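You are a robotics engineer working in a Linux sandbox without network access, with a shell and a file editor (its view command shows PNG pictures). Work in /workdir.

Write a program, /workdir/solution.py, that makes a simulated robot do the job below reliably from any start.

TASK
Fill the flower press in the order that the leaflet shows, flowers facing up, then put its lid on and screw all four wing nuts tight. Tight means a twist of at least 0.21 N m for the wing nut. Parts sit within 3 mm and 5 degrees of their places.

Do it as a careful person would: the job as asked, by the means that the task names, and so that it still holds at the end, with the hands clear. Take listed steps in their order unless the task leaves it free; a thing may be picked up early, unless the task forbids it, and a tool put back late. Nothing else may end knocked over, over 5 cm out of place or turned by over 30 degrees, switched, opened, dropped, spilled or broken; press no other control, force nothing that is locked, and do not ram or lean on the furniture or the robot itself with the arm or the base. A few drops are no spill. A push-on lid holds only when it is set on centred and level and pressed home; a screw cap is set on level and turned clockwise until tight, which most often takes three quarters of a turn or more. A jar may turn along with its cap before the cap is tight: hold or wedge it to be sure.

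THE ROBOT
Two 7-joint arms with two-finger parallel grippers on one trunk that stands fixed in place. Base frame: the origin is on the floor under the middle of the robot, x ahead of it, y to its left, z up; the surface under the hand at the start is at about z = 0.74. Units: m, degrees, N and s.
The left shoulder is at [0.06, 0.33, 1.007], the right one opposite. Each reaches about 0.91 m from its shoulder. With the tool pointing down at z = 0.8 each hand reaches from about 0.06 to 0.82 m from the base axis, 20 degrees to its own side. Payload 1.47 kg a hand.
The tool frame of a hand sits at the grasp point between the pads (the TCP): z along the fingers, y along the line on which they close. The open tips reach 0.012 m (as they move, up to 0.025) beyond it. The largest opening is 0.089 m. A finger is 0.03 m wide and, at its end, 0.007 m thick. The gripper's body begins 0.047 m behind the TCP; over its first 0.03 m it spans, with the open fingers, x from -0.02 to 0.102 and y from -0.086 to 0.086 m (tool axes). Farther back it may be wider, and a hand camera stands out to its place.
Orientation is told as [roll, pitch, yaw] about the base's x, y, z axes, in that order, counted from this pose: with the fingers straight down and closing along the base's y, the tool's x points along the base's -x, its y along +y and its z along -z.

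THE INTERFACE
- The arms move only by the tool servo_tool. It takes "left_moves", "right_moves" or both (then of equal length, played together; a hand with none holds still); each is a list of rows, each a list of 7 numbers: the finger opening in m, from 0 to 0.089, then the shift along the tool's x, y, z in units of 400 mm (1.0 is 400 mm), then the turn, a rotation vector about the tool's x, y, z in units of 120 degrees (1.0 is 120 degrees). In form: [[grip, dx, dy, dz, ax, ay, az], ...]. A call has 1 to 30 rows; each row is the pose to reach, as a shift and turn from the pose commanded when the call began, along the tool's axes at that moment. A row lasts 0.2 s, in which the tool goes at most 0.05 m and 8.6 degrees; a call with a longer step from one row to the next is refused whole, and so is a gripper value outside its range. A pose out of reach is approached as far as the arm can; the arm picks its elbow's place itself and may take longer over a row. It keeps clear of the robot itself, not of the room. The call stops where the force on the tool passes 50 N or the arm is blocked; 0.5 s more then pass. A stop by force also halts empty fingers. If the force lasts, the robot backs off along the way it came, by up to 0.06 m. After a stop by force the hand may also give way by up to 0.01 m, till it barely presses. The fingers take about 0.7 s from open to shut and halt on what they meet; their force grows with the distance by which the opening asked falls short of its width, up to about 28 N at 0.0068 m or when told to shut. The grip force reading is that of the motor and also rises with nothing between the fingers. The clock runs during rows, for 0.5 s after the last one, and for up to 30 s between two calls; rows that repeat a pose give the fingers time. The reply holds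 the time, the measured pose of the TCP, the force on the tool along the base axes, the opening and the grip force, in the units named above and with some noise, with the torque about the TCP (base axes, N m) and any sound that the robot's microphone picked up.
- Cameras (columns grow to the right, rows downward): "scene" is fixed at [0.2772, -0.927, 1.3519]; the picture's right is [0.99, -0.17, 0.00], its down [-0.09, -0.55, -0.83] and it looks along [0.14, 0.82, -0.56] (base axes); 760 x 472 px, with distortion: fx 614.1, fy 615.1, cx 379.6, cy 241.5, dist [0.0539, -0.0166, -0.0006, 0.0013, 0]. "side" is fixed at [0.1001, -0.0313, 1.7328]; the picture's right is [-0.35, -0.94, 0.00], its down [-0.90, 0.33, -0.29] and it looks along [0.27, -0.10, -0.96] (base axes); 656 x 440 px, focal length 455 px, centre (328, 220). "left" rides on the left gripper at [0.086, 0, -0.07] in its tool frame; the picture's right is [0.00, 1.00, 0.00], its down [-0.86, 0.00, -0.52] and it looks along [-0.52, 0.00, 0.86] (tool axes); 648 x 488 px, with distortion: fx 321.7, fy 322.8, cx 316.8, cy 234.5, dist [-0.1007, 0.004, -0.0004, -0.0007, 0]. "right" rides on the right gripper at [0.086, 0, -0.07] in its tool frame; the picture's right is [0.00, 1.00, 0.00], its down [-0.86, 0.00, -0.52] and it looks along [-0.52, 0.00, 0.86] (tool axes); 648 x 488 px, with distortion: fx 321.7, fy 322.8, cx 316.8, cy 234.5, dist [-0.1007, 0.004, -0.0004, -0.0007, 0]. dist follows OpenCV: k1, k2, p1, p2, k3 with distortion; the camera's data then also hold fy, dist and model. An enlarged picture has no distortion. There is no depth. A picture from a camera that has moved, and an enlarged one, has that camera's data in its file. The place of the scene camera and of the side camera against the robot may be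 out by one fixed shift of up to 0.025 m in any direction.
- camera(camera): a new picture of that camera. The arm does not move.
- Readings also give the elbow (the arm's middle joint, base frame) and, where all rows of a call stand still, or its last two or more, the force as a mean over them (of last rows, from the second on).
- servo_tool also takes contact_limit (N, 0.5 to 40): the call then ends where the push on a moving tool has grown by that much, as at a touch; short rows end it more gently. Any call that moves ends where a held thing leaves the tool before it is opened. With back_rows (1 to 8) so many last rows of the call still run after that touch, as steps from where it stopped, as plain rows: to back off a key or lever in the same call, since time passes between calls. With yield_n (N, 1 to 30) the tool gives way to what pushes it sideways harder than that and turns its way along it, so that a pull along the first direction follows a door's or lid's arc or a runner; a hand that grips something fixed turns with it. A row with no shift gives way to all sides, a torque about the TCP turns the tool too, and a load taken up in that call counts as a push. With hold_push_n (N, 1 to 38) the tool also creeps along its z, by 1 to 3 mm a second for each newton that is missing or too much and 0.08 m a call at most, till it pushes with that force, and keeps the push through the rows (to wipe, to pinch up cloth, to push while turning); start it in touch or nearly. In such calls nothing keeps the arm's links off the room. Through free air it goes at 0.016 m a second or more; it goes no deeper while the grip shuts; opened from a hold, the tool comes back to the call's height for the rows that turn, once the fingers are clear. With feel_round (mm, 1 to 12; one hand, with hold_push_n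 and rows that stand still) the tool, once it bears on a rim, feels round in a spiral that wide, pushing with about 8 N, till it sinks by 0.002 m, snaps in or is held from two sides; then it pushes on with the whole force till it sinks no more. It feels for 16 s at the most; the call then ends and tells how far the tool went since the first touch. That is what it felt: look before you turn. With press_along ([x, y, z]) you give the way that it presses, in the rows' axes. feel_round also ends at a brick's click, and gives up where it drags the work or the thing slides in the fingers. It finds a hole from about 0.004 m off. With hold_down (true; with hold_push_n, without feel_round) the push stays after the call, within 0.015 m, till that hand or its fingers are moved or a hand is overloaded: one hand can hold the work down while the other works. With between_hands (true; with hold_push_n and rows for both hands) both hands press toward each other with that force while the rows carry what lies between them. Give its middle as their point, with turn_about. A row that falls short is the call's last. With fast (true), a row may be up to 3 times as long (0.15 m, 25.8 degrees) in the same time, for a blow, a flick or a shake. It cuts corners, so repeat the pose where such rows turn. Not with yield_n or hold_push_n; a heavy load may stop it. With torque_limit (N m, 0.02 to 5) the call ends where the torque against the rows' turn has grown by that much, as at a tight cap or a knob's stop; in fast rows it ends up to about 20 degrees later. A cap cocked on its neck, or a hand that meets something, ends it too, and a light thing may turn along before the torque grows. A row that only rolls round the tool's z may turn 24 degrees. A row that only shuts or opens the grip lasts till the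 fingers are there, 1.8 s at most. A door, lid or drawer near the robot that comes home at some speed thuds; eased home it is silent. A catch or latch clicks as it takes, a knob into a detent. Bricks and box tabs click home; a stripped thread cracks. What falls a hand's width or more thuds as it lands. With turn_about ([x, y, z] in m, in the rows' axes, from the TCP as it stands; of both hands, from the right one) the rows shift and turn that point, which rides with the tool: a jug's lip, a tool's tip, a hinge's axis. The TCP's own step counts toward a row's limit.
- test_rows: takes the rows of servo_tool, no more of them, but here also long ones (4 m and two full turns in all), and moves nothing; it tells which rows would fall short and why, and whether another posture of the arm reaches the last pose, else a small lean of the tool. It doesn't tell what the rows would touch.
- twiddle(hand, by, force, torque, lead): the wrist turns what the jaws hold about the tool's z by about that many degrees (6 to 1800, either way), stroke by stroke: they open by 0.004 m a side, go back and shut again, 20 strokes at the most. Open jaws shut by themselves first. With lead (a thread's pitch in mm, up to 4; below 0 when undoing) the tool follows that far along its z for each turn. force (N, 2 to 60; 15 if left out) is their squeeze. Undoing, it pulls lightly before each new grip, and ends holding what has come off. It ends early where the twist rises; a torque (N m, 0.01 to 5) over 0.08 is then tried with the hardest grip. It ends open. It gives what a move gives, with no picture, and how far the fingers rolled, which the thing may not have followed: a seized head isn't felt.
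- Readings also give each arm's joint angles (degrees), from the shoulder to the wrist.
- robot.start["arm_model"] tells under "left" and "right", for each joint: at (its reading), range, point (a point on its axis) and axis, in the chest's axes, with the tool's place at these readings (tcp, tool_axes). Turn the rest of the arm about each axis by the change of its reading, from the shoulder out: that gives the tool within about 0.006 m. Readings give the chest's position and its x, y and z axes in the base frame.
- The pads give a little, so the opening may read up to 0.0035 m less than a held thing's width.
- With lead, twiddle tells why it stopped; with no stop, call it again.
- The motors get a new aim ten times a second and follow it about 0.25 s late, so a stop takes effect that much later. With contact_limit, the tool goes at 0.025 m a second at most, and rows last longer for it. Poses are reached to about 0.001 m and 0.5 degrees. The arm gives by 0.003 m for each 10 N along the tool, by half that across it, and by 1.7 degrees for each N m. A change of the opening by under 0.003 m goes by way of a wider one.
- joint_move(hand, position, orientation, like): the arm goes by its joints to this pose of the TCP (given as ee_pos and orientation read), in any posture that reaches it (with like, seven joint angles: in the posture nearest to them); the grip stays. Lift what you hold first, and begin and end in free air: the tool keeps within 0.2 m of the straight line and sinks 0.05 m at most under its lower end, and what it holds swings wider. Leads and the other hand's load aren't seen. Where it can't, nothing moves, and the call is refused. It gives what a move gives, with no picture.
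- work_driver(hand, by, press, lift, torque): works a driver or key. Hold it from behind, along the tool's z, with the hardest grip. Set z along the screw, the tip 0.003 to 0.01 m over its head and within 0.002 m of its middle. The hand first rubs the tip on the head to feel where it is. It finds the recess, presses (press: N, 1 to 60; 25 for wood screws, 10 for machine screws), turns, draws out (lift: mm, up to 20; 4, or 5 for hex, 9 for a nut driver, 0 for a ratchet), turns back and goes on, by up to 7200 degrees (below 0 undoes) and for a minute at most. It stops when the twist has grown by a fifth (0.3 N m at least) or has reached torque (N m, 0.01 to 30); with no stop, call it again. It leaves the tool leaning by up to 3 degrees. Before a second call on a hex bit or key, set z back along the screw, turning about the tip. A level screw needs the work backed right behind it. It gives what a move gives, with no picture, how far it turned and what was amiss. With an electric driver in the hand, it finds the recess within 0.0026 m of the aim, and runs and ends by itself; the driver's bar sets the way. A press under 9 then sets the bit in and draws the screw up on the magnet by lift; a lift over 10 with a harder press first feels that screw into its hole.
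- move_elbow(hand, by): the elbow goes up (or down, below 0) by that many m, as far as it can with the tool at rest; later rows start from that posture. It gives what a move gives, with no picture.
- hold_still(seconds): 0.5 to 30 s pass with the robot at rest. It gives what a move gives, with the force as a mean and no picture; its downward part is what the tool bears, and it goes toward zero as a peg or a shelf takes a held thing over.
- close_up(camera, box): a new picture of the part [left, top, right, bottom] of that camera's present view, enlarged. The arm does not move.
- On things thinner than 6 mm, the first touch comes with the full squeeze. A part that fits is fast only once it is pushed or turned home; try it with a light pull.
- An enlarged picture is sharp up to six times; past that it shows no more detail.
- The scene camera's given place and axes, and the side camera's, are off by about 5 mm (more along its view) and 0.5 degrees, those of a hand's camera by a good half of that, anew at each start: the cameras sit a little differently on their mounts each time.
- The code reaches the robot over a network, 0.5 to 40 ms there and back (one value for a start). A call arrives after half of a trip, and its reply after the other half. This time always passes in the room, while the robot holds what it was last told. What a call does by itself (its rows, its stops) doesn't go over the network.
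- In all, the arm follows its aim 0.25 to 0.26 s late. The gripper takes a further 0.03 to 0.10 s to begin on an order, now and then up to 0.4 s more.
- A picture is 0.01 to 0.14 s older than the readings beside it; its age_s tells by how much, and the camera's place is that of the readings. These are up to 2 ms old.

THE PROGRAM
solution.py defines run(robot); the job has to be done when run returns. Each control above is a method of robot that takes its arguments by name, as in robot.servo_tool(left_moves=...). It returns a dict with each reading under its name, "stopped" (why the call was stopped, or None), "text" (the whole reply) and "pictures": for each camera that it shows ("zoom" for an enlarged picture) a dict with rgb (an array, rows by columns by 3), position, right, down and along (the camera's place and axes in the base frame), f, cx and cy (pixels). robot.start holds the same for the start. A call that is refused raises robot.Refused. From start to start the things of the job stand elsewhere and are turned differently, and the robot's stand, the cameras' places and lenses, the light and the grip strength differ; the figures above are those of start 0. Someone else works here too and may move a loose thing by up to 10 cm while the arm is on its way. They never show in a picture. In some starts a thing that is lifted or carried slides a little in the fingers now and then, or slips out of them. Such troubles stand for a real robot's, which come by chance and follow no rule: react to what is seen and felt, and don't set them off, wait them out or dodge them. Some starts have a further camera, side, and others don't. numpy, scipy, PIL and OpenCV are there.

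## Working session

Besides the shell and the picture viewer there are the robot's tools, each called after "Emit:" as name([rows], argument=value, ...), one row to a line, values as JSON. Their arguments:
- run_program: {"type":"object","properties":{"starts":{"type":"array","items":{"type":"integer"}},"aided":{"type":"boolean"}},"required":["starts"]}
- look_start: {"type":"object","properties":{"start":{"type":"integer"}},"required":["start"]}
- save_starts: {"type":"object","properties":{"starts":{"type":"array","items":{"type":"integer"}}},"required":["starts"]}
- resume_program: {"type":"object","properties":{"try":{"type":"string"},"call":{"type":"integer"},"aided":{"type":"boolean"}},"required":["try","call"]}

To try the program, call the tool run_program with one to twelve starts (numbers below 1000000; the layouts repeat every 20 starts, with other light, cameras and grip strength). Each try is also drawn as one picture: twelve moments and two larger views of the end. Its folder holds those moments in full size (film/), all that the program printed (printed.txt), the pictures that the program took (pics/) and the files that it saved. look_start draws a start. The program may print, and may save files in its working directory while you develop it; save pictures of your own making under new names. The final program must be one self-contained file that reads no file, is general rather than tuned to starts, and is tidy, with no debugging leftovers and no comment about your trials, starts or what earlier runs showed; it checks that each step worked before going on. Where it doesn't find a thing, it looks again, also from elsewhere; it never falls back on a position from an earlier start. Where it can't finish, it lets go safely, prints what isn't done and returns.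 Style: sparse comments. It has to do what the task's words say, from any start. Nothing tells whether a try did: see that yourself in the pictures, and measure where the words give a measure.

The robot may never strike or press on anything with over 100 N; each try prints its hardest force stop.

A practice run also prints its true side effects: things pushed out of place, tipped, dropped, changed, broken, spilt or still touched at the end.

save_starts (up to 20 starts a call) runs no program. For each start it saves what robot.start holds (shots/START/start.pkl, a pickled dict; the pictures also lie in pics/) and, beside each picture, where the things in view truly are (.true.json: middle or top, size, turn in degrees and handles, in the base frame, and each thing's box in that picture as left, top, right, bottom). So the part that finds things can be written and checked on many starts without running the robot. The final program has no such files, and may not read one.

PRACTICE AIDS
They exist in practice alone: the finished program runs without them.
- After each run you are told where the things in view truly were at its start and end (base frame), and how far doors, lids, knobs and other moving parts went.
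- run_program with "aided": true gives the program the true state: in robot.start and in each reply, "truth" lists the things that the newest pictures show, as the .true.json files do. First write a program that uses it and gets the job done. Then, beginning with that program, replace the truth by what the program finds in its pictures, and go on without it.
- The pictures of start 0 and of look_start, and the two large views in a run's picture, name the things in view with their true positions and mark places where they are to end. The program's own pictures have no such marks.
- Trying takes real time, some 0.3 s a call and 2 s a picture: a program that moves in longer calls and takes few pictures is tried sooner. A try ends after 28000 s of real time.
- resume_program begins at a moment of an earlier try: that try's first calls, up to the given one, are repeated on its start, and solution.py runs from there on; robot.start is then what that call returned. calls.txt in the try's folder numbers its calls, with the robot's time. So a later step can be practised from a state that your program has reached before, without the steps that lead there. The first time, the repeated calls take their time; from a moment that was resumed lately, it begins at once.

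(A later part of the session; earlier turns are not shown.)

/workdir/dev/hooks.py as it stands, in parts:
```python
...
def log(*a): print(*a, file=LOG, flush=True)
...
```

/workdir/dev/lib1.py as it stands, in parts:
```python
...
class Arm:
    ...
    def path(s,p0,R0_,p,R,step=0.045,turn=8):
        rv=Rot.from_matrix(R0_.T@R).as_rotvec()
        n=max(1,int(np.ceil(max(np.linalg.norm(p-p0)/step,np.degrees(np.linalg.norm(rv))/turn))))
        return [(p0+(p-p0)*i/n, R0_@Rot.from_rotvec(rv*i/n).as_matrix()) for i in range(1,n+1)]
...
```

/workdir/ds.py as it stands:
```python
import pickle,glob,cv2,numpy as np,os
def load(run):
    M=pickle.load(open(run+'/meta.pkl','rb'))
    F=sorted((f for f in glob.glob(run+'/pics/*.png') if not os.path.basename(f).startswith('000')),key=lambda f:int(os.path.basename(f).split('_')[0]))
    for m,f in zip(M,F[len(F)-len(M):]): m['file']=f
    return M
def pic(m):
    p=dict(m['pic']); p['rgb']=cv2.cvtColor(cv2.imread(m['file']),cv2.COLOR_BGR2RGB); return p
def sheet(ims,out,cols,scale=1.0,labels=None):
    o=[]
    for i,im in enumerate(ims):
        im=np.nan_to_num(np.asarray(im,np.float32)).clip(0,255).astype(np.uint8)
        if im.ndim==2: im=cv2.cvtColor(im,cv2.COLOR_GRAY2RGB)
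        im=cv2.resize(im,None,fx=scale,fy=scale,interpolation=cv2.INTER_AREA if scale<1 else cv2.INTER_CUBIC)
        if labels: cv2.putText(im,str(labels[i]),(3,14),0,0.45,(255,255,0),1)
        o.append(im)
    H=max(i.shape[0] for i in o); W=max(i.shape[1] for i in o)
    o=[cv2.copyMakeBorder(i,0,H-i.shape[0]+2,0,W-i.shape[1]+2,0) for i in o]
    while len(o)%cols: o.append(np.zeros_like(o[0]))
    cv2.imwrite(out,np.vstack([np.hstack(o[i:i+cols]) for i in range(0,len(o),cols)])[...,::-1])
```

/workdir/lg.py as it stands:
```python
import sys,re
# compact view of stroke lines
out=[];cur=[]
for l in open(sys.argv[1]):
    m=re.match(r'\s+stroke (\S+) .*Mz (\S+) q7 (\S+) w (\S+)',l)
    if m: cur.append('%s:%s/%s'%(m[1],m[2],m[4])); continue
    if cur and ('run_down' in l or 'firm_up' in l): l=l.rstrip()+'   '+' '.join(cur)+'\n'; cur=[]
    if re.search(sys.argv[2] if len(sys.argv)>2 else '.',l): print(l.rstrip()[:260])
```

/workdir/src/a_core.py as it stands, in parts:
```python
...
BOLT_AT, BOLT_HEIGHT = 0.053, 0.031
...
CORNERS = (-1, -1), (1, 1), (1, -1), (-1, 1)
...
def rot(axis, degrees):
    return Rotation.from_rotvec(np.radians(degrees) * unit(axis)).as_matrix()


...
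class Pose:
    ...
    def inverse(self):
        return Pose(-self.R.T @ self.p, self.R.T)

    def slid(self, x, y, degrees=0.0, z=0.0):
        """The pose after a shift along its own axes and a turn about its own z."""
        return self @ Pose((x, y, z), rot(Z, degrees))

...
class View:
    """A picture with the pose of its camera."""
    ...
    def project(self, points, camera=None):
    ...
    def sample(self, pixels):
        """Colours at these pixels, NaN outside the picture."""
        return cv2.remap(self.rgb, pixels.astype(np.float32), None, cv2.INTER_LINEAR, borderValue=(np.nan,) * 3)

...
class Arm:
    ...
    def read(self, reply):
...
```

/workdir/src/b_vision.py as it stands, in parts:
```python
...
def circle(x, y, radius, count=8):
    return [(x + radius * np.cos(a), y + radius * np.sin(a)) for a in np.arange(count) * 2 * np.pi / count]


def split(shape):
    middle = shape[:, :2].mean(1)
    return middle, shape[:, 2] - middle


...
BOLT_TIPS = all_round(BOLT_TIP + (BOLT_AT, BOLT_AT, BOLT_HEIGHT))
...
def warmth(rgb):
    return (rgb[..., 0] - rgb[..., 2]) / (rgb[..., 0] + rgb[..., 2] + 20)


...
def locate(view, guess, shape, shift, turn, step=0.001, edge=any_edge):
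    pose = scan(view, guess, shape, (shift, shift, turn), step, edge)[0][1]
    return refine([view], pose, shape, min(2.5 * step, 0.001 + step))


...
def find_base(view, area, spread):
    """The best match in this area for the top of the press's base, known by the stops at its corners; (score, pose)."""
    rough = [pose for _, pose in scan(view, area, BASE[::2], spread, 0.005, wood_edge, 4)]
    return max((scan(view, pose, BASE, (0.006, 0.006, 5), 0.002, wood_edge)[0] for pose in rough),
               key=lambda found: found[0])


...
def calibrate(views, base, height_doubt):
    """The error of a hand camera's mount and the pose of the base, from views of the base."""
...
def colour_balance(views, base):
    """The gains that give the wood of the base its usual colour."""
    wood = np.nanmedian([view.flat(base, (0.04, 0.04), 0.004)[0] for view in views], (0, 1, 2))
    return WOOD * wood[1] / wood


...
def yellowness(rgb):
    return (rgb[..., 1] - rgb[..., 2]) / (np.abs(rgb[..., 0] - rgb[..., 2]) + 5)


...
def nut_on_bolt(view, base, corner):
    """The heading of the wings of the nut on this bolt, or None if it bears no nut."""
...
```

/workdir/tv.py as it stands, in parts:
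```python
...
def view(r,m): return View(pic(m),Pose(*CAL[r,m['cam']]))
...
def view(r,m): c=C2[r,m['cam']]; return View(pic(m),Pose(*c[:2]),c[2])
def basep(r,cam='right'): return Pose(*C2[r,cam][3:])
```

View /workdir/v/a.png

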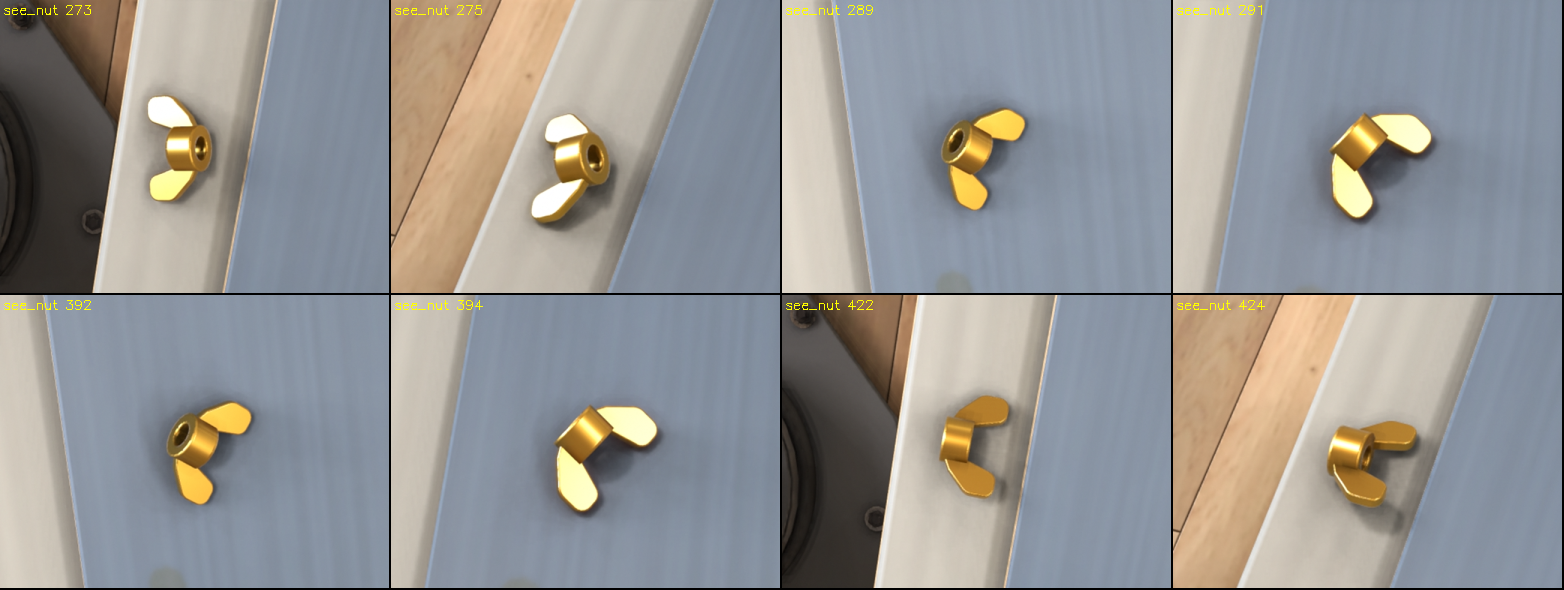

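```bash
cd /workdir; python3 - <<'E'
from scipy.spatial.transform import Rotation as R; import numpy as np
print(R.from_rotvec([71.7,76.8,59.0],degrees=True).as_matrix().round(2))
E
f() { python3 lg.py runs/031_start$1/log.txt | awk '/ add_lid \(/{f=1} f' | grep -v "fly \|overhead\|TRUTH\|settle\|press z\|see_bolts\|fit_nut\|TROUBLE in take_nut\|TROUBLE in seat_nut\|firm_up\|force on the tool\|add_nut\|run_down\|let_go\|take_nut\|pick_nut (" | cut -c1-190; }; f 207
```

```text
[[ 0.03  0.15  0.99]
 [ 0.99  0.1  -0.04]
 [-0.11  0.98 -0.15]]
#221 t468 add_lid () -> None
   #233 t487 survey (0.02) -> None
   spots [[571, -65], [391, 92], [313, 214], [360, 153]]
   #237 t492 see_nut (right [ 0.5712 -0.0646  0.7543]) -> P(572.0,-66.8,748.3|0.0,0.0,98.6)
   #237 t492 nut_plan (P(572.0,-66.8,748.3|0.0,0.0,98.6) right) -> (right P(572.0,-66.8,782.3|136.4,-117.4,0.0) 0.011 None)
  #251 t525 start_nut (P(0.2,-0.0,34.0|0.0,-179.9,-0.0) [ 0.4263 -0.0882  0.7883]) -> True
 #255 t533 seat_nut ((-1 -1)) -> None
   #273 t592 see_nut (right [0.3906 0.0917 0.7543]) -> P(392.5,90.1,748.3|0.0,0.0,46.6)
   #273 t592 nut_plan (P(392.5,90.1,748.3|0.0,0.0,46.6) right) -> (right P(392.5,90.1,782.3|165.3,71.2,0.0) 0.011 None)
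  #285 t619 start_nut (P(-0.5,0.0,34.2|-180.0,-0.0,-0.6) [0.5324 0.0181 0.7883]) -> True
 #289 t626 seat_nut ((1 1)) -> None
   #309 t694 see_nut (right [0.3127 0.2144 0.7534]) -> P(313.4,216.1,747.1|-65.8,-79.8,70.2)
   #309 t694 nut_plan (P(313.4,216.1,747.1|-65.8,-79.8,70.2) right) -> (right P(291.2,213.1,767.9|179.6,12.1,0.0) 0.038 P(366.6,203.9,755.1|-52.9,99.4,-94.6))
TROUBLE in pick_nut the right hand does not hold what it should q [-25 -18  -2 119  -1  80 -57] [ 47  40  23  97 -20  47  72]
   #325 t722 see_nut (right [0.36   0.1526 0.7534]) -> P(358.3,153.1,748.3|0.0,0.0,72.1)
   #325 t722 nut_plan (P(358.3,153.1,748.3|0.0,0.0,72.1) right) -> (right P(358.3,153.1,782.3|145.6,105.9,0.0) 0.011 None)
  #337 t747 start_nut (P(-0.1,0.0,34.2|180.0,0.0,0.2) [ 0.5322 -0.0874  0.7883]) -> True
 #341 t754 seat_nut ((1 -1)) -> None
   #365 t830 survey (0.1) -> None
   spots [[312, 219]]
   #369 t836 see_nut (right [0.3117 0.2191 0.7534]) -> P(315.7,218.4,747.4|-80.8,-59.3,45.3)
   #369 t836 nut_plan (P(315.7,218.4,747.4|-80.8,-59.3,45.3) right) -> (right P(312.2,219.9,774.1|150.3,99.0,0.0) 0.015 P(407.7,144.8,755.4|-65.9,89.9,-85.6))
   #380 t859 put_nut (right P(0.2,0.0,27.1|89.9,4.5,-4.5) P(407.7,144.8,755.4|-65.9,89.9,-85.6) 0.015) -> None
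   #384 t867 see_nut (right [0.415  0.1417 0.7545]) -> P(403.8,148.8,755.1|65.4,65.2,36.5)
   #384 t867 nut_plan (P(403.8,148.8,755.1|65.4,65.2,36.5) right) -> (right P(425.3,140.3,778.5|-23.6,-123.2,-12.3) 0.038 P(407.7,144.8,751.7|7.3,7.3,46.7))
TROUBLE in pick_nut the right hand does not hold what it should q [-26 -18  -1 119   0  79 -58] [  29   66   11   58   34   91 -131]
   #405 t908 survey (-0.04) -> None
   spots [[413, 151]]
   #409 t914 see_nut (right [0.4133 0.1508 0.7534]) -> P(406.4,154.2,758.3|69.6,81.3,39.8)
   #409 t914 nut_plan (P(406.4,154.2,758.3|69.6,81.3,39.8) right) -> (right P(418.1,151.6,777.1|19.2,179.0,0.0) 0.038 P(407.7,144.7,762.8|86.2,59.1,18.9))
   #423 t940 put_nut (right P(13.0,-0.0,22.1|-58.8,-58.8,75.3) P(407.7,144.7,762.8|86.2,59.1,18.9) 0.038) -> None
   #427 t946 see_nut (right [0.4135 0.1395 0.7609]) -> P(415.2,131.1,758.8|80.2,106.4,57.0)
   #427 t946 nut_plan (P(415.2,131.1,758.8|80.2,106.4,57.0) right) -> (right P(425.3,133.6,773.9|22.3,-178.6,-0.0) 0.038 P(407.6,164.7,758.8|114.4,48.5,24.7))
   #439 t970 put_nut (right P(10.6,-0.0,14.6|-44.7,-44.7,81.7) P(407.6,164.7,758.8|114.4,48.5,24.7) 0.038) -> None
   #443 t976 see_nut (right [0.4123 0.1598 0.7545]) -> P(407.1,163.0,758.2|112.1,48.0,26.3)
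   #443 t976 nut_plan (P(407.1,163.0,758.2|112.1,48.0,26.3) right) -> (right P(422.3,147.9,775.4|-48.5,-117.4,-25.2) 0.038 P(407.6,164.7,754.4|32.0,13.7,42.6))
   #456 t998 put_nut (right P(-1.4,-0.0,27.3|-87.3,-87.3,55.6) P(407.6,164.7,754.4|32.0,13.7,42.6) 0.038) -> None
   #462 t1013 see_nut (right [0.4108 0.1615 0.7611]) -> P(407.6,164.4,748.3|0.0,0.0,44.3)
   #462 t1013 nut_plan (P(407.6,164.4,748.3|0.0,0.0,44.3) right) -> (right P(407.6,164.4,782.3|166.7,67.9,0.0) 0.011 None)
TROUBLE in pick_nut the right hand does not hold what it should q [-26 -18  -2 119  -1  79 -57] [ 45  39  11  94 -10  48  16]
   #484 t1050 survey (0.02) -> None
   spots [[437, 226]]
   #488 t1056 see_nut (right [0.4367 0.2262 0.7534]) -> P(435.5,227.3,748.3|0.0,0.0,27.8)
   #488 t1056 nut_plan (P(435.5,227.3,748.3|0.0,0.0,27.8) right) -> (right P(435.5,227.3,782.3|43.2,-174.7,-0.0) 0.011 None)
  #504 t1092 start_nut (P(0.2,-0.0,34.0|0.0,-180.0,0.0) [0.4257 0.018  0.7883]) -> True
 #508 t1099 seat_nut ((-1 1)) -> None
#729 t1463 tighten () -> None
END t1470 real 2296 calls 731
```

```bash
cd /workdir; python3 lg.py runs/031_start201/log.txt | awk '/ add_lid \(/{f=1} f' | grep -v "fly \|overhead\|TRUTH\|fit_nut\|TROUBLE in take_nut\|TROUBLE in seat_nut\|let_go\|take_nut\|pick_nut (" | cut -c1-210 | head -150
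```

```text
#261 t563 add_lid () -> None
  #263 t565 see_bolts () -> None
   #273 t580 survey (0.02) -> None
   spots [[729, -150], [539, 308], [514, 36], [759, 93]]
   #279 t589 see_nut (right [ 0.7292 -0.1499  0.7544]) -> P(730.3,-151.0,748.4|0.0,0.0,37.9)
   #279 t589 nut_plan (P(730.3,-151.0,748.4|0.0,0.0,37.9) right) -> (right P(728.6,-151.4,783.4|-57.1,166.5,-0.4) 0.011 P(618.1,-204.8,748.4|0.0,0.0,37.9))
     settle 3 [-0.1 -0.6 -0.6] [  9  54   9  69  -9  54 161] F [-0.1  0.2  0.9]
  #294 t620 stopped in row 10 (right hand): the force on the tool change
   #296 t622 put_nut (right P(0.1,0.0,34.3|-0.0,-176.3,-0.0) P(618.1,-204.8,748.4|0.0,0.0,37.9) 0.011) -> None
   #300 t631 see_nut (right [ 0.6181 -0.2048  0.7564]) -> P(618.4,-204.9,748.4|0.0,0.0,36.4)
   #300 t631 nut_plan (P(618.4,-204.9,748.4|0.0,0.0,36.4) right) -> (right P(618.4,-204.9,782.4|56.2,-171.0,-0.0) 0.011 None)
     settle 4 [ 0.2  0.3 -0.7] [ 14  33  -2 104   1  43 155] F [-0.3 -0.1  1.5]
     settle 5 [ 0.4  0.1 -0.3] [ -22   36   49  106  -33   54 -113] F [-0.1  0.3  0.6]
  #320 t671 stopped in row 10 (right hand): the force on the tool change
     press z 819.8 -> 819.8 xy [ 0.5758 -0.1378] F [ 0.8 -0.4  0.8] [-1.1 -2.3  4. ] M [ 0.04  0.17 -0.01]
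     press z 819.8 -> 819.1 xy [ 0.5759 -0.1377] F [-1.1 -2.3  4. ] [ 1.6 -2.   3.9] M [-0.02  0.02  0.03]
  #322 t677 start_nut (P(0.6,-0.0,33.4|-0.0,-179.9,-0.0) [ 0.5752 -0.1378  0.7884]) -> True
  #328 t687 see_bolts () -> None
 #328 t687 seat_nut ((-1 -1)) -> None
 #341 t741 run_down ((-1 -1) 1440) -> None   165:0.02/8.1 180:0.01/8.4 180:0.04/8.0 180:0.01/9.1 180:-0.01/8.0 180:0.03/8.0 180:0.04/9.0 180:0.04/7.7 15:0.04/7.2
#341 t741 add_nut ((-1 -1)) -> None
  #343 t743 see_bolts () -> None
   #351 t757 see_nut (left [0.539  0.3082 0.7533]) -> P(538.6,307.3,747.3|0.0,0.0,133.0)
   #351 t757 nut_plan (P(538.6,307.3,747.3|0.0,0.0,133.0) left) -> (left P(538.6,307.3,782.3|165.1,-71.8,0.0) 0.011 P(498.6,94.7,748.4|0.0,0.0,133.0))
     settle 4 [ 0.  -0.4 -0.5] [-11  20  14 126  -8  35 -39] F [-0.3 -1.1  0. ]
  #362 t774 stopped in row 3 (left hand): the held thing left the tool;
TROUBLE in put_nut the left arm did not get through: stopped in row 3 (left hand): the held thing left the tool; the commanded pose is now the measured one q [-11  11  17 125  -4  45 -39] [-26 -18  -2 119   0  
  #370 t786 see_bolts () -> None
   #374 t792 see_nut (right [0.5144 0.0363 0.7544]) -> P(514.2,35.0,748.4|0.0,0.0,104.1)
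   #374 t792 nut_plan (P(514.2,35.0,748.4|0.0,0.0,104.1) right) -> (right P(514.2,35.0,782.4|141.9,-110.7,0.0) 0.011 None)
     settle 2 [ 0.6 -0.  -0.1] [ 32  35   8 100  -7  45 119] F [-0.3 -0.4  0.3]
     settle 6 [-0.2  0.9 -0.3] [   6   61   41   57  -37   74 -120] F [ 0.3 -0.2  0.2]
  #391 t824 stopped in row 8 (right hand): the force on the tool changed
     press z 820.5 -> 820.5 xy [ 0.6815 -0.0323] F [1.1 0.5 0.5] [ 0.9 -0.8  4.8] M [ 0.02  0.03 -0.01]
     press z 820.5 -> 819.9 xy [ 0.6818 -0.0329] F [ 0.9 -0.8  4.8] [-0.2 -0.1  3.5] M [-0.05 -0.01  0.03]
  #393 t830 start_nut (P(-0.3,0.0,33.9|0.0,179.8,-0.0) [ 0.6814 -0.0326  0.7884]) -> True
  #399 t840 see_bolts () -> None
 #399 t840 seat_nut ((1 1)) -> None
 #412 t893 run_down ((1 1) 1440) -> None   164:0.02/7.5 180:-0.01/2.9 180:0.01/7.5 180:0.05/8.0 180:0.01/8.3 180:0.03/2.5 180:0.04/7.4 180:0.03/7.4 16:0.0/7.2
#412 t893 add_nut ((1 1)) -> None
  #414 t896 see_bolts () -> None
   #423 t912 see_nut (left [0.7585 0.0927 0.7533]) -> P(757.4,91.6,747.3|0.0,0.0,5.0)
   #423 t912 nut_plan (P(757.4,91.6,747.3|0.0,0.0,5.0) left) -> (left P(751.8,93.5,781.5|-7.2,166.6,-7.5) 0.011 P(558.6,35.2,748.4|0.0,0.0,5.0))
     settle 3 [0.5 0.  1. ] [   7   57   18   68  -21   44 -146] F [ 0.3 -0.2 -0.1]
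  #437 t943 stopped in row 12 (left hand): the force on the tool changed
   #439 t946 put_nut (left P(3.2,0.0,35.8|0.0,-167.2,-0.0) P(558.6,35.2,748.4|0.0,0.0,5.0) 0.011) -> None
   #446 t961 see_nut (right [0.5586 0.0352 0.7564]) -> P(559.9,36.4,748.4|0.0,0.0,4.9)
   #446 t961 nut_plan (P(559.9,36.4,748.4|0.0,0.0,4.9) right) -> (right P(559.9,36.4,782.4|7.7,-179.8,-0.0) 0.011 None)
     settle 1 [ 0.5 -0.5 -0. ] [  15   45   27   89  -24   52 -135] F [-0.5 -0.4  0. ]
  #457 t981 stopped in row 1 (right hand): the held thing left the tool;
TROUBLE in start_nut the right arm did not get through: stopped in row 1 (right hand): the held thing left the tool; the commanded pose is now the measured one q [-26 -18  -1 119   0  79 -58] [   3   45   21   
  #462 t989 see_bolts () -> None
   #475 t1012 survey (0.1) -> None
   spots [[538, 307]]
   #482 t1022 see_nut (left [0.5378 0.3074 0.7533]) -> P(538.0,307.8,747.3|0.0,0.0,132.9)
   #482 t1022 nut_plan (P(538.0,307.8,747.3|0.0,0.0,132.9) left) -> (left P(538.0,307.8,782.3|165.0,-71.9,0.0) 0.011 P(498.7,95.6,748.4|0.0,0.0,132.9))
     settle 1 [ 0.3 -0.5  0.1] [-12  20  15 126  -8  35 -39] F [ 0.4  1.  -0.4]
  #493 t1044 stopped in row 13 (left hand): the force on the tool changed
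   #495 t1046 put_nut (left P(-0.6,-0.0,35.1|0.0,179.9,-0.0) P(498.7,95.6,748.4|0.0,0.0,132.9) 0.011) -> None
   #501 t1058 see_nut (right [0.4987 0.0956 0.7564]) -> P(500.1,95.2,748.4|0.0,0.0,131.4)
   #501 t1058 nut_plan (P(500.1,95.2,748.4|0.0,0.0,131.4) right) -> (right P(500.1,95.2,782.4|164.0,-74.1,0.0) 0.011 None)
     settle 1 [-0.7  0.1  0.3] [ 35  40  11  92 -10  49  98] F [ 0.   0.1 -1.1]
     settle 3 [0.3 0.2 0.7] [  -9   51   40   76  -34   65 -118] F [-0.1  0.3 -0.4]
  #513 t1083 stopped in row 10 (right hand): the force on the tool change
     press z 821.6 -> 820.7 xy [ 0.6819 -0.1384] F [ 2.5  0.8 -0.3] [2.5 0.4 4.8] M [0.11 0.14 0.01]
     press z 820.7 -> 819.9 xy [ 0.6815 -0.1378] F [2.5 0.4 4.8] [ 1.2 -1.1  4.2] M [-0.06  0.01  0.06]
  #515 t1089 start_nut (P(0.5,-0.0,34.3|-0.0,-180.0,0.0) [ 0.681  -0.138   0.7884]) -> True
  #520 t1099 see_bolts () -> None
 #520 t1099 seat_nut ((1 -1)) -> None
 #535 t1156 run_down ((1 -1) 1440) -> None   163:-0.02/8.4 180:0.01/8.0 180:0.07/8.4 180:0.02/7.4 180:0.05/8.3 180:0.02/8.3 180:0.01/8.3 180:0.03/8.2 17:0.06/8.7
#535 t1156 add_nut ((1 -1)) -> None
  #538 t1161 see_bolts () -> None
   #552 t1185 survey (-0.04) -> None
   spots [[664, -273], [512, -257], [663, -248], [625, -35], [625, -72], [514, -288]]
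TROUBLE in see_nut no nut is seen where one was expected q [-26 -18  -2 119  -1  80 -57] [  -4    0   10  140  110   10 -165]
  #560 t1198 see_bolts () -> None
TROUBLE in see_nut no nut is seen where one was expected q [-26 -18  -2 119  -1  80 -57] [ -10  -23   15  154   25   32 -146]
  #567 t1212 see_bolts () -> None
TROUBLE in see_nut no nut is seen where one was expected q [-26 -18  -2 119  -1  80 -57] [ -20    1   25  140  108   14 -164]
  #576 t1225 see_bolts () -> None
TROUBLE in see_nut no nut is seen where one was expected q [-26 -18  -2 119  -1  80 -57] [ -6  18  17 109  39  48 -29]
  #589 t1251 see_bolts () -> None
TROUBLE in see_nut no nut is seen where one was expected q [-26 -18  -2 119  -1  80 -57] [   0    0   10  141   99   31 -126]
  #595 t1259 see_bolts () -> None
TROUBLE in see_nut no nut is seen where one was expected q [-26 -18  -2 119  -1  80 -57] [  16  -20  -30  152   33   35 -165]
  #604 t1277 see_bolts () -> None
   #617 t1299 survey (0.02) -> None
   spots [[576, -54], [626, -96], [627, -32], [514, -286], [664, -269], [661, -249]]
TROUBLE in see_nut no nut is seen where one was expected q [-27 -18  -1 119   0  79 -58] [  -2  -10   35  147   69    8 -128]
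  #627 t1317 see_bolts () -> None
TROUBLE in see_nut no nut is seen where one was expected q [-26 -18  -1 119   0  79 -58] [-21  11  26 119  43  44 -32]
  #635 t1330 see_bolts () -> None
TROUBLE in see_nut no nut is seen where one was expected q [-26 -18  -1 119   0  79 -58] [-14  19  27 108  35  47 -26]
  #645 t1348 see_bolts () -> None
TROUBLE in see_nut no nut is seen where one was expected q [-26 -18  -1 119   0  79 -58] [   7  -17  -22  151   39   38 -170]
TROUBLE in add_nut no nut is seen where one was expected q [-26 -18  -1 119   0  79 -58] [   7  -17  -22  151   39   38 -170]
  #656 t1370 see_bolts () -> None
TROUBLE in see_nut no nut is seen where one was expected q [-26 -18  -1 119   0  79 -58] [   8    1   -2  140  110   11 -166]
  #664 t1384 see_bolts () -> None
TROUBLE in see_nut no nut is seen where one was expected q [-26 -18  -1 119   0  79 -58] [ -3   4  -5 137  88  33 -88]
  #678 t1408 see_bolts () -> None
   #691 t1429 survey (0.1) -> None
   spots [[660, -251], [513, -282], [512, -258], [627, -123], [627, -79], [626, -36]]
TROUBLE in see_nut no nut is seen where one was expected q [-27 -18  -1 119   0  79 -58] [   0    0    5  141  106   15 -163]
  #699 t1443 see_bolts () -> None
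TROUBLE in see_nut no nut is seen where one was expected q [-27 -18  -1 119   0  79 -58] [  -7  -20   19  150    0   33 -100]
  #705 t1454 see_bolts () -> None
TROUBLE in see_nut no nut is seen where one was expected q [-26 -18  -1 119   0  79 -58] [  -8  -23   14  154   22   31 -142]
  #711 t1467 see_bolts () -> None
TROUBLE in see_nut no nut is seen where one was expected q [-26 -18  -1 119   0  79 -58] [-32   9  36 123  46  41 -36]
  #717 t1476 see_bolts () -> None
 #717 t1476 seat_nut ((-1 1)) -> None
 #730 t1530 run_down ((-1 1) 1440) -> None   180:0.01/7.6 180:0.02/8.5 180:-0.02/7.4 180:-0.02/7.0 180:0.0/8.3 180:-0.01/6.9 180:-0.02/8.4 180:0.03/6.9
#730 t1530 add_nut ((-1 1)) -> None
 #732 t1533 see_bolts () -> None
 #740 t1551 run_down ((-1 -1) 1640) -> None   168:-0.02/8.0 32:0.02/8.4
 #748 t1568 run_down ((1 1) 1640) -> None   142:-0.02/8.4 58:0.05/7.4
  #750 t1570 see_bolts () -> None
TROUBLE in run_down a nut is no longer seen on its bolt q [-26 -18  -1 119   0  79 -58] [ -7   9  28 121   0  31 -12]
  #752 t1572 see_bolts () -> None
TROUBLE in run_down a nut is no longer seen on its bolt q [-26 -18  -1 119   0  79 -58] [ -7   9  28 121   0  32 -12]
  #754 t1575 see_bolts () -> None
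TROUBLE in run_down a nut is no longer seen on its bolt q [-26 -18  -1 119   0  79 -58] [ -7   9  28 121   0  32 -12]
TROUBLE in tighten a nut is no longer seen on its bolt q [-26 -18  -1 119   0  79 -58] [ -7   9  28 121   0  32 -12]
END t1584 real 2175 calls 757
```

```bash
cd /workdir; python3 - <<'E'
from ds import *
A=load('runs/031_start201')
M=[m for m in A if m['tag']=='overhead' and m['n'] in (462,538,560,576,595,705,711,717,732,750,752,754)]
sheet([pic(m)['rgb'] for m in M],'v/a.png',4,0.62,['%s %d'%(m['tag'],m['n']) for m in M])
E
sed -n 452,462p runs/031_start201/calls.txt
```

```text
452 974.5 s servo_tool
453 975.5 s hold_still
454 976.6 s servo_tool
455 978.5 s servo_tool
456 980.5 s hold_still
457 981.2 s servo_tool
458 982.2 s servo_tool
459 983.7 s servo_tool
460 984.8 s servo_tool
461 988.9 s servo_tool
462 988.9 s close_up
```

View /workdir/v/a.png

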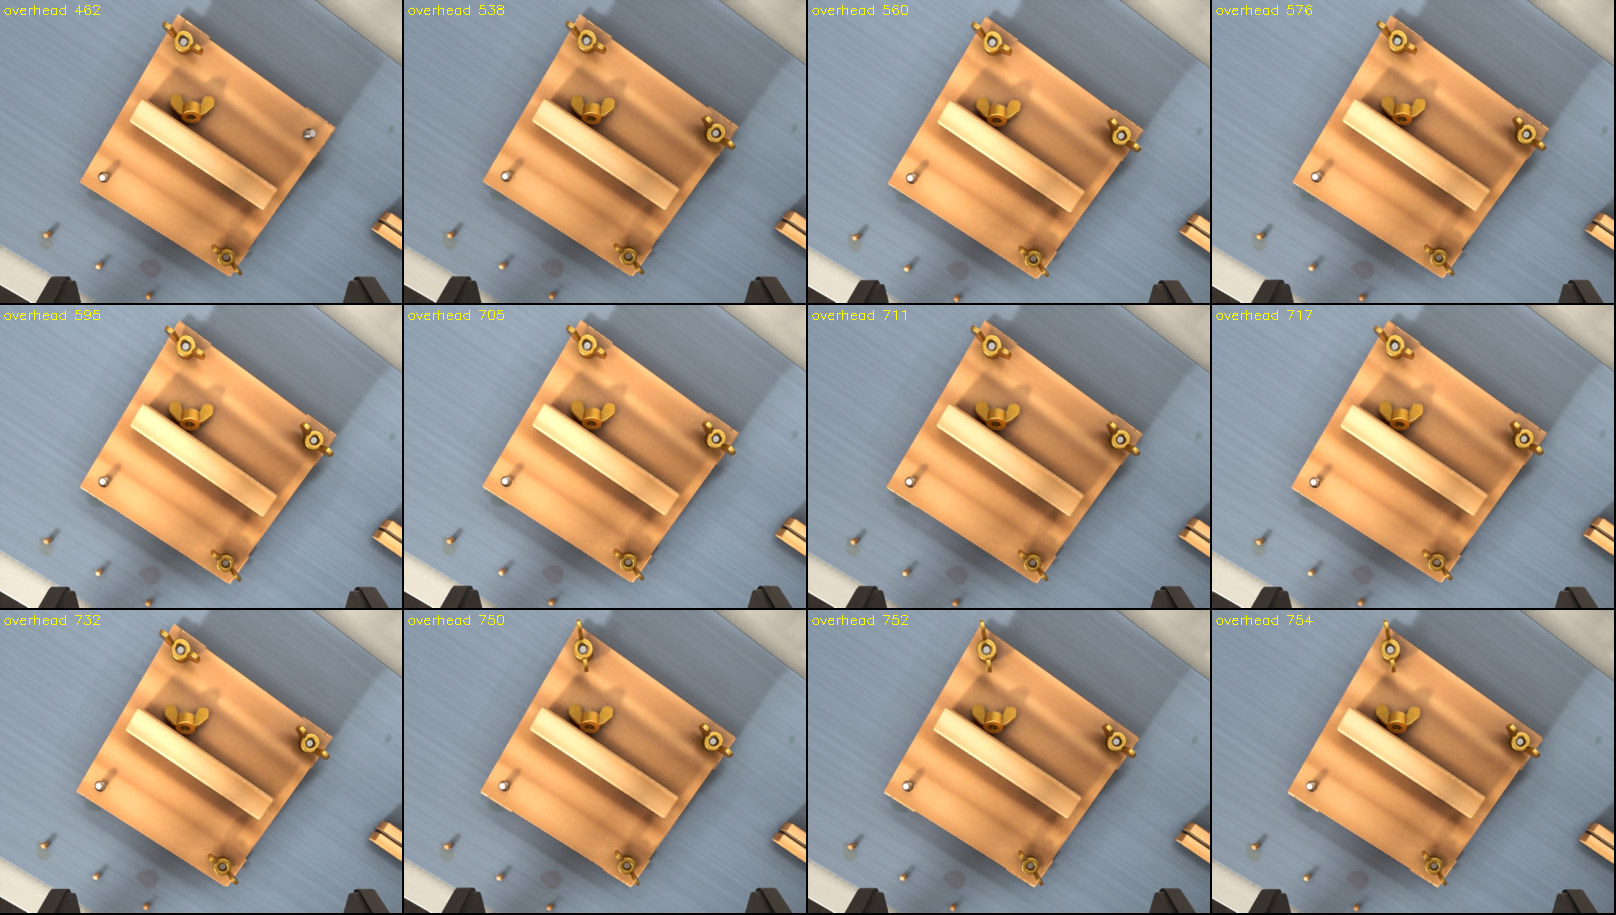

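```bash
cd /workdir; cat ds.py tv.py mkcal.py dev/fake.py; grep -n "calibrate\|gauge" runs/031_start201/log.txt | cut -c1-200
```

```text
import pickle,glob,cv2,numpy as np,os
def load(run):
    M=pickle.load(open(run+'/meta.pkl','rb'))
    F=sorted((f for f in glob.glob(run+'/pics/*.png') if not os.path.basename(f).startswith('000')),key=lambda f:int(os.path.basename(f).split('_')[0]))
    for m,f in zip(M,F[len(F)-len(M):]): m['file']=f
    return M
def pic(m):
    p=dict(m['pic']); p['rgb']=cv2.cvtColor(cv2.imread(m['file']),cv2.COLOR_BGR2RGB); return p
def sheet(ims,out,cols,scale=1.0,labels=None):
    o=[]
    for i,im in enumerate(ims):
        im=np.nan_to_num(np.asarray(im,np.float32)).clip(0,255).astype(np.uint8)
        if im.ndim==2: im=cv2.cvtColor(im,cv2.COLOR_GRAY2RGB)
        im=cv2.resize(im,None,fx=scale,fy=scale,interpolation=cv2.INTER_AREA if scale<1 else cv2.INTER_CUBIC)
        if labels: cv2.putText(im,str(labels[i]),(3,14),0,0.45,(255,255,0),1)
        o.append(im)
    H=max(i.shape[0] for i in o); W=max(i.shape[1] for i in o)
    o=[cv2.copyMakeBorder(i,0,H-i.shape[0]+2,0,W-i.shape[1]+2,0) for i in o]
    while len(o)%cols: o.append(np.zeros_like(o[0]))
    cv2.imwrite(out,np.vstack([np.hstack(o[i:i+cols]) for i in range(0,len(o),cols)])[...,::-1])
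import sys,time,glob; sys.path.insert(0,'/workdir')
from ds import *
src=open('/workdir/src/a_core.py').read()+open('/workdir/src/b_vision.py').read()
exec(compile(src,'src','exec'))
np.set_printoptions(precision=2,suppress=True,linewidth=200)
RUNS=['/workdir/runs/013_start8']+['/workdir/runs/014_start%d'%s for s in (1,4,5,6,7,12,15,18,19)]
def truth(M):
    T={}
    for m in M:
        for t in m['reply']['truth']: T[(t['name'],tuple(t['centre']))]=t
    return list(T.values())
def base_of(M):
    C=np.array([t for t in truth(M) if 'base' in t['name']][0]['centre']); C[2]=0.757; return C
def draw(V,shape,col=(255,0,255),im=None):
    im=V.rgb.copy() if im is None else im
    for a,b in V.project(shape[:,:2]): cv2.line(im,tuple(int(v*16) for v in a),tuple(int(v*16) for v in b),col,1,cv2.LINE_8,4)
    return im
CAL=pickle.load(open('/workdir/cal.pkl','rb')) if os.path.exists('/workdir/cal.pkl') else {}
def view(r,m): return View(pic(m),Pose(*CAL[r,m['cam']]))
C2=pickle.load(open('/workdir/cal2.pkl','rb')) if os.path.exists('/workdir/cal2.pkl') else {}
def view(r,m): c=C2[r,m['cam']]; return View(pic(m),Pose(*c[:2]),c[2])
def basep(r,cam='right'): return Pose(*C2[r,cam][3:])
from tv import *
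C2=pickle.load(open('cal2.pkl','rb')) if os.path.exists('cal2.pkl') else {}
for r in RUNS+sorted(glob.glob('/workdir/runs/01[78]_*'))+['/workdir/runs/'+a for a in sys.argv[1:]]:
    if (r,'right') in C2: continue
    M=load(r)
    for cam in ('right','left'):
        V=[View(pic(m)) for m in M if m['tag'] in('gauge','cal') and m['cam']==cam][:4]
        try: C=base_of(M[:12])
        except Exception: C=find_base(View(pic([m for m in M if m['tag']=='find_press'][-1]))).p*(1,1,0)+(0,0,.757)
        mount,base=calibrate(V,Pose(C),0.2); C2[r,cam]=(mount.p,mount.R,colour_balance(V,base),base.p,base.R)
pickle.dump(C2,open('cal2.pkl','wb'))
TT=M.start['truth']; _C=vec(*things(TT,'base')[0]['centre']); _C[2]=0.757
find_base=lambda v,*a: (1,Pose(_C))
print_of=lambda v,s: np.zeros(3)
calibrate=lambda v,b,d: (Pose(),Pose(_C))
read_leaflet=lambda v,b: ('pansy','fern','marigold')
_GONE=[]
find_sheets=lambda v,a,s: [(t['name'].split()[0].replace('corrugated','card'),Pose(t['centre'],STANDING.R)) for t in TT if t['tilt']>80 and 'nut' not in t['name'] and abs(t['centre'][1]-a.p[1])<.2 and all(np.linalg.norm(t['centre']-g)>.02 for g in _GONE)]
_pl=Job.pluck_sheet
def _pluck(s,arm,sheet): _GONE.append(sheet.p); return _pl(s,arm,sheet)
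Job.pluck_sheet=_pluck
locate=lambda v,g,*a: (g,1.0)
_kind=[None]; kind_of=lambda v,s:_kind[0] or 'wood'
refine=lambda v,p,*a:(p,1.0)
_l=things(TT,'lid')[0]; _rg=np.random.default_rng(int(_C[0]*1000)); _LO=[0]
def hunt(v,shape,edge,area,spread,count,guess=None):
    if shape is RIM: return [(1.0,Pose((*_l['centre'][:2],.757),rot(Z,_l['yaw']+90)))]
    if guess: return [(1.0,guess)]
    a=_rg.uniform(0,360); t=_rg.choice([0,12,12]); y=.27 if edge is card_edge else -.2
    return [(1.0,Pose(_C+(.05,y,-.007+t*.001),rot(rot(Z,a)@X,t)@rot(Z,_rg.uniform(0,90))))]
clutter_round=lambda *a: np.zeros((0,3))
_ps=Job.add_sheet
def _place(s,kind,*a): _kind[0]=kind; _ps(s,kind,*a); _kind[0]=None
Job.add_sheet=_place
along_bar=lambda v,p:p
_lio=Job.lid_is_on; _lc=[0]
def _lid_on(s): _lio(s); _lc[0]+=1; return _lc[0]>1
Job.lid_is_on=_lid_on
def _nut(t):
    R=rot(Z,t['yaw'])
    if t['tilt']>45: R=min((R@rot(Z,f)@rot(X,t['tilt']) for f in (0,180)),key=lambda R:R[0,2])
    return Pose(vec(*t['centre'])-R@NUT_MIDDLE,R)
_N=[_nut(t) for t in things(TT,'nut')]
def _disc(p,r): g=np.mgrid[-r:r+1,-r:r+1].reshape(2,-1).T; g=g[np.hypot(*g.T)<=r]; return p+np.c_[g,0*g[:,0]]/1000
def _box(p,a,b): g=np.mgrid[-a:a+1:2,-b:b+1:2].reshape(2,-1).T; return p+np.c_[g,0*g[:,0]]/1000
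_H=[_box(_C+(x,y,0),10,25) for x,y in [(-.12,.325),(-.045,.325),(.03,.325),(.0345,-.175),(-.0405,-.315),(-.1155,-.19)]]+[_box(_C,76,76)]
_flip=[0]
def brass_spots(v,plane,*a): return [(0.9,n@NUT_MIDDLE) for n in _N],np.concatenate([_disc(n@NUT_MIDDLE,12) for n in _N]+_H)
colour_balance=lambda *a:1.0
follow_slide=lambda v,t,h,s:(h,1.0)
scan=lambda v,p,*a:[(1,p)]
def fit_nut(v,spot): n=min(_N,key=lambda n:np.linalg.norm(n.p-spot)); _L[0]=n; return n,0.9
_L=[0]
_pn=Job.put_nut
def _put(s,arm,held,place,o):
    _N.remove(_L[0]); _N.append(Pose(place.p*(1,1,0)+(0,0,.748),rot(Z,place.yaw)) if tilt(place)<45 else Pose(place.p*(1,1,0)+(0,0,.7573),rot(Z,heading(place.R[:,2])+90)@rot(X,119))); return _pn(s,arm,held,place,o)
Job.put_nut=_put
Arm.check_grip=lambda *a:None
_sn=Job.start_nut
_ON=[]
nut_on_bolt=lambda v,b,c: 33.0 if any(np.linalg.norm((b@vec(c[0]*.053,c[1]*.053,.031))-p)<.01 for p in _ON) else None
def _start(s,*a): _sn(s,*a); _N.remove(_L[0]); _ON.append(a[1]); return True
Job.start_nut=_start
# clearance of the carry
_cs=Job.carry_sheet
def _carry(s,arm,held):
    rec=[]; pl=Arm.play
    def play(a,steps,**k): rec.extend(steps); return pl(a,steps,**k)
    Arm.play=play
    try: r=_cs(s,arm,held)
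    finally: Arm.play=pl
    if not rec: return r
    rest=[vec(*t['centre']) for t in TT if t['tilt']>80 and 'nut' not in t['name'] and all(np.linalg.norm(t['centre']-h)>.02 for h in _GONE)]
    def dist(P): return min([np.linalg.norm(np.maximum(np.abs(P-c)-(0.0015,.06,.06),0),axis=1).min() for c in rest]+[1])
    hp=hand_points(0.003)
    log('   CARRY hand-sheet %.0f sheet-sheet %.0f hand z %.0f sheet z %s stretch %.3f'%(1000*min(dist(p@hp) for p,_ in rec),1000*min(dist(p@held@SHEET[:,0]) for p,_ in rec),1000*min((p@hp)[:,2].min()-.748 for p,_ in rec),[int(1000*((p@held@SHEET[:,0])[:,2].min()-.748)) for p,_ in rec[::3]],max(arm.stretch(p) for p,_ in rec)))
    return r
Job.carry_sheet=_carry
4: #19 t36 calibrate () -> (P(-2.8,2.0,-5.0|-0.2,-0.2,0.2) P(629.9,-84.8,757.0|0.0,0.0,-0.1))
6: #22 t46 calibrate () -> (P(-2.9,2.1,-4.9|-0.2,-0.2,0.2) P(629.8,-84.8,757.4|0.0,0.0,-0.1))
7:#22 t46 gauge (right) -> None
9: #33 t72 calibrate () -> (P(1.0,-1.0,2.9|-0.1,-0.1,-0.1) P(629.4,-85.2,755.8|0.0,0.0,0.4))
11: #36 t82 calibrate () -> (P(1.1,-0.7,3.0|-0.0,-0.1,-0.1) P(629.3,-85.1,756.3|0.0,0.0,0.4))
12:#36 t82 gauge (left) -> None
```

```bash
cd /workdir; cat > mkcal.py <<'E'
from tv import *
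import re
C2=pickle.load(open('cal2.pkl','rb')) if os.path.exists('cal2.pkl') else {}
for r in sorted(sum([glob.glob('/workdir/runs/'+a) for a in sys.argv[1:]],[])):
    if (r,'right') in C2 or not os.path.exists(r+'/meta.pkl'): continue
    M=load(r); L=open(r+'/log.txt').read().split('\n')
    for cam in ('right','left'):
        k=[i for i,l in enumerate(L) if 'gauge (%s) -> None'%cam in l]
        if not k: continue
        l=[l for l in L[:k[0]] if 'calibrate ()' in l][-1]; v=[float(x) for x in re.findall(r'-?\d+\.\d+',l)]
        V=[View(pic(m)) for m in M if m['tag']=='gauge' and m['cam']==cam][-4:]
        mount,base=calibrate(V,Pose(np.array(v[6:9])/1000,rot(Z,v[11]+1e-9)),0.2); C2[r,cam]=(mount.p,mount.R,colour_balance(V,base),base.p,base.R)
pickle.dump(C2,open('cal2.pkl','wb'))
E
time python3 mkcal.py '031_*'; ls runs | cut -c1-3 | uniq -c | tail -12; python3 - <<'E'
import pickle; C=pickle.load(open('/workdir/cal2.pkl','rb')); print(sorted({k[0].split('/')[-1] for k in C}))
E
```

```text
      1 020
      8 021
      1 022
      1 023
      1 024
     12 025
     12 026
     10 027
     12 028
      8 029
      5 030
     12 031
['013_start8', '014_start1', '014_start12', '014_start15', '014_start18', '014_start19', '014_start4', '014_start5', '014_start6', '014_start7', '017_start0', '017_start1', '017_start8', '018_start20', '018_start22', '018_start30', '018_start31', '018_start33', '018_start37', '021_start41', '021_start46', '021_start47', '021_start48', '021_start49', '021_start50', '021_start54', '021_start56', '025_start61', '025_start64', '025_start67', '025_start68', '025_start69', '025_start70', '025_start72', '025_start73', '025_start74', '025_start76', '025_start79', '025_start83', '026_start103', '026_start80', '026_start81', '026_start82', '026_start84',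 '026_start85', '026_start86', '026_start87', '026_start89', '026_start90', '026_start91', '026_start92', '027_start120', '027_start121', '027_start122', '027_start124', '027_start125', '027_start126', '027_start127', '027_start129', '027_start130', '028_start142', '028_start143', '028_start145', '028_start146', '028_start147', '028_start149', '028_start150', '028_start151', '028_start154', '028_start155', '028_start157', '028_start158', '029_start160', '029_start162', '029_start164', '029_start166', '029_start167', '029_start171', '029_start173', '029_start178', '031_start200', '031_start201', '031_start202', '031_start203', '031_start204', '031_start205', '031_start206', '031_start207', '031_start208', '031_start209', '031_start210', '031_start211']
real	1m31.448s
user	1m31.053s
sys	0m0.419s
```

```bash
cd /workdir; cat > tu1.py <<'E'
from tv import *
exec(open('src/c_job.py').read())
r='/workdir/runs/031_start201'; M=load(r); base=basep(r)
def track(v,base):
    for guess in base, find_base(v, base, (0.05, 0.05, 10))[1]:
        b, agreed = locate(v, guess, BOLT_TIPS, 0.008, 2.5, 0.0005)
        shift = base.inverse() @ b
        if agreed > min(0.45 + 40 * np.linalg.norm(shift.p), 0.65): return b,agreed
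    return base,0
for m in M:
    if m['tag']=='overhead' and m['cam']=='right' and m['n']>250:
        v=view(r,m); base,a=track(v,base)
        print(m['n'],(base.p*1000).round(1),round(base.yaw,1),round(a,2),[None if (w:=nut_on_bolt(v,base,c)) is None else int(w) for c in CORNERS])
E
python3 tu1.py
```

```text
261 [628.6 -84.9 757.2] -0.1 0.65 [None, None, None, None]
263 [628.3 -84.8 757.2] -0.1 0.71 [None, None, None, None]
328 [628.2 -84.7 757.2] -0.3 0.79 [76, None, None, None]
343 [628.1 -85.6 757.2] -0.2 0.9 [79, None, None, None]
370 [628.2 -85.4 757.2] -0.2 0.92 [78, None, None, None]
399 [628.1 -85.4 757.2] -0.3 0.77 [79, 80, None, None]
414 [628.3 -85.  757.2] -0.2 0.98 [78, 89, None, None]
462 [628.2 -84.7 757.2] -0.2 0.96 [79, 89, None, None]
520 [628.4 -84.7 757.2] -0.6 0.85 [78, 89, 70, None]
538 [628.7 -84.7 757.2] -0.8 1.0 [79, 89, 78, None]
560 [628.6 -84.9 757.2] -0.8 1.0 [78, 89, 79, None]
567 [628.6 -84.6 757.2] -0.8 1.0 [78, 89, 78, None]
576 [628.5 -84.8 757.2] -0.8 1.0 [79, 89, 78, None]
589 [628.5 -84.7 757.2] -0.8 1.0 [78, 89, 78, None]
595 [628.5 -84.8 757.2] -0.8 1.0 [78, 89, 78, None]
604 [628.7 -84.8 757.2] -0.8 0.98 [78, 89, 78, None]
627 [628.4 -84.6 757.2] -0.8 1.0 [79, 89, 78, None]
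635 [628.6 -85.  757.2] -0.8 1.0 [78, 89, 78, None]
645 [628.6 -84.6 757.2] -0.8 0.98 [78, 89, 78, None]
656 [628.6 -84.8 757.2] -0.8 1.0 [78, 89, 78, None]
664 [628.4 -84.7 757.2] -0.8 1.0 [78, 89, 78, None]
678 [628.5 -84.7 757.2] -0.8 1.0 [78, 89, 78, None]
699 [628.6 -84.7 757.2] -0.8 1.0 [78, 89, 78, None]
705 [628.7 -84.7 757.2] -0.8 1.0 [78, 89, 78, None]
711 [628.7 -84.6 757.2] -0.8 1.0 [79, 89, 78, None]
717 [628.5 -84.8 757.2] -0.8 1.0 [78, 89, 78, None]
732 [628.6 -84.7 757.2] -0.8 1.0 [79, 89, 78, None]
750 [629.1 -84.6 757.2] -0.2 1.0 [67, 41, 78, None]
752 [629.1 -84.3 757.2] -0.3 1.0 [67, 41, 78, None]
754 [629.2 -84.4 757.2] -0.3 1.0 [67, 41, 78, None]
```

```bash
cd /workdir; cat >> tu1.py <<'E'
def measure(view, base, corner):
    def colours(points):
        return np.nan_to_num(view.sample(view.project(bolt @ points)))
    def brass_at(points):
        rgb = colours(points)
        yellow = np.clip((yellowness(rgb) - yellowness(wood) - 0.02) / 0.08, 0, 1) * (warmth(rgb) > 0.15)
        return np.maximum(yellow, rgb[..., 1] > 1.2 * wood[1])
    bolt = base.slid(*np.multiply(corner, BOLT_AT), z=BOLT_HEIGHT)
    wood = np.percentile(colours(np.array([[(x, y, -0.007) for x, y in circle(0, 0, 0.0105, 36)]]))[0], 60, 0)
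    return brass_at(np.array([[(x, y, 0.003) for x, y in circle(0, 0, 0.0052, 24)]])).mean()
base=basep(r)
for m in M:
    if m['tag']=='overhead' and m['cam']=='right' and m['n']>650:
        v=view(r,m); base,a=track(v,base)
        print(m['n'],np.round([measure(v,base,c) for c in CORNERS],2))
E
python3 tu1.py | tail -11; grep -n "#717\|#73[0-9]\|#74[0-9]\|#75" runs/031_start201/log.txt | cut -c1-160; sed -n '/#717 t1476 see_bolts/,/#730/p' runs/031_start201/log.txt | cut -c1-150 | head
```

```text
656 [0.98 1.   1.   0.  ]
664 [0.96 1.   1.   0.  ]
678 [1. 1. 1. 0.]
699 [1. 1. 1. 0.]
705 [1. 1. 1. 0.]
711 [0.96 1.   1.   0.  ]
717 [1. 1. 1. 0.]
732 [0.99 1.   1.   0.  ]
750 [0.98 1.   1.   0.  ]
752 [0.94 1.   1.   0.  ]
754 [0.99 1.   1.   0.  ]
26:  #75 t175 carry_sheet (left P(5.7,0.0,72.3|-89.8,6.4,6.4)) -> None
395:   #717 t1476 overhead (right) -> view
396:  #717 t1476 see_bolts () -> None
397: #717 t1476 seat_nut ((-1 1)) -> None
406: #730 t1530 run_down ((-1 1) 1440) -> None
407:#730 t1530 add_nut ((-1 1)) -> None
408:  #732 t1533 overhead (right) -> view
409: #732 t1533 see_bolts () -> None
412: #740 t1551 run_down ((-1 -1) 1640) -> None
415: #748 t1568 run_down ((1 1) 1640) -> None
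416:   #750 t1570 overhead (right) -> view
417:  #750 t1570 see_bolts () -> None
419: #750 t1570 let_go () -> None
420:   #752 t1572 overhead (right) -> view
421:  #752 t1572 see_bolts () -> None
423: #752 t1572 let_go () -> None
424:   #754 t1575 overhead (right) -> view
425:  #754 t1575 see_bolts () -> None
428:#754 t1575 let_go () -> None
  #717 t1476 see_bolts () -> None
 #717 t1476 seat_nut ((-1 1)) -> None
        stroke 180 [573.5 -24.9 821.3] F [-0.2  0.2  0.1] Mz 0.01 q7 48.6 w 7.6
        stroke 180 [575.4 -25.5 819.7] F [ 0.3 -0.2 -0.5] Mz 0.02 q7 49.5 w 8.5
        stroke 180 [574.6 -26.4 819.2] F [1.1 0.5 0.1] Mz -0.02 q7 49.0 w 7.4
        stroke 180 [574.5 -25.4 819.7] F [-0.7  0.5 -0.1] Mz -0.02 q7 49.2 w 7.0
        stroke 180 [573.8 -25.8 818.4] F [-0.3  0.8 -0.4] Mz 0.0 q7 48.9 w 8.3
        stroke 180 [573.8 -25.5 816.2] F [ 0.3  1.  -0.1] Mz -0.01 q7 49.7 w 6.9
        stroke 180 [574.7 -26.7 817.1] F [-0.4  0.5 -0.2] Mz -0.02 q7 48.9 w 8.4
        stroke 180 [573.9 -25.9 816.4] F [-1.  -0.5  0.6] Mz 0.03 q7 50.0 w 6.9
```

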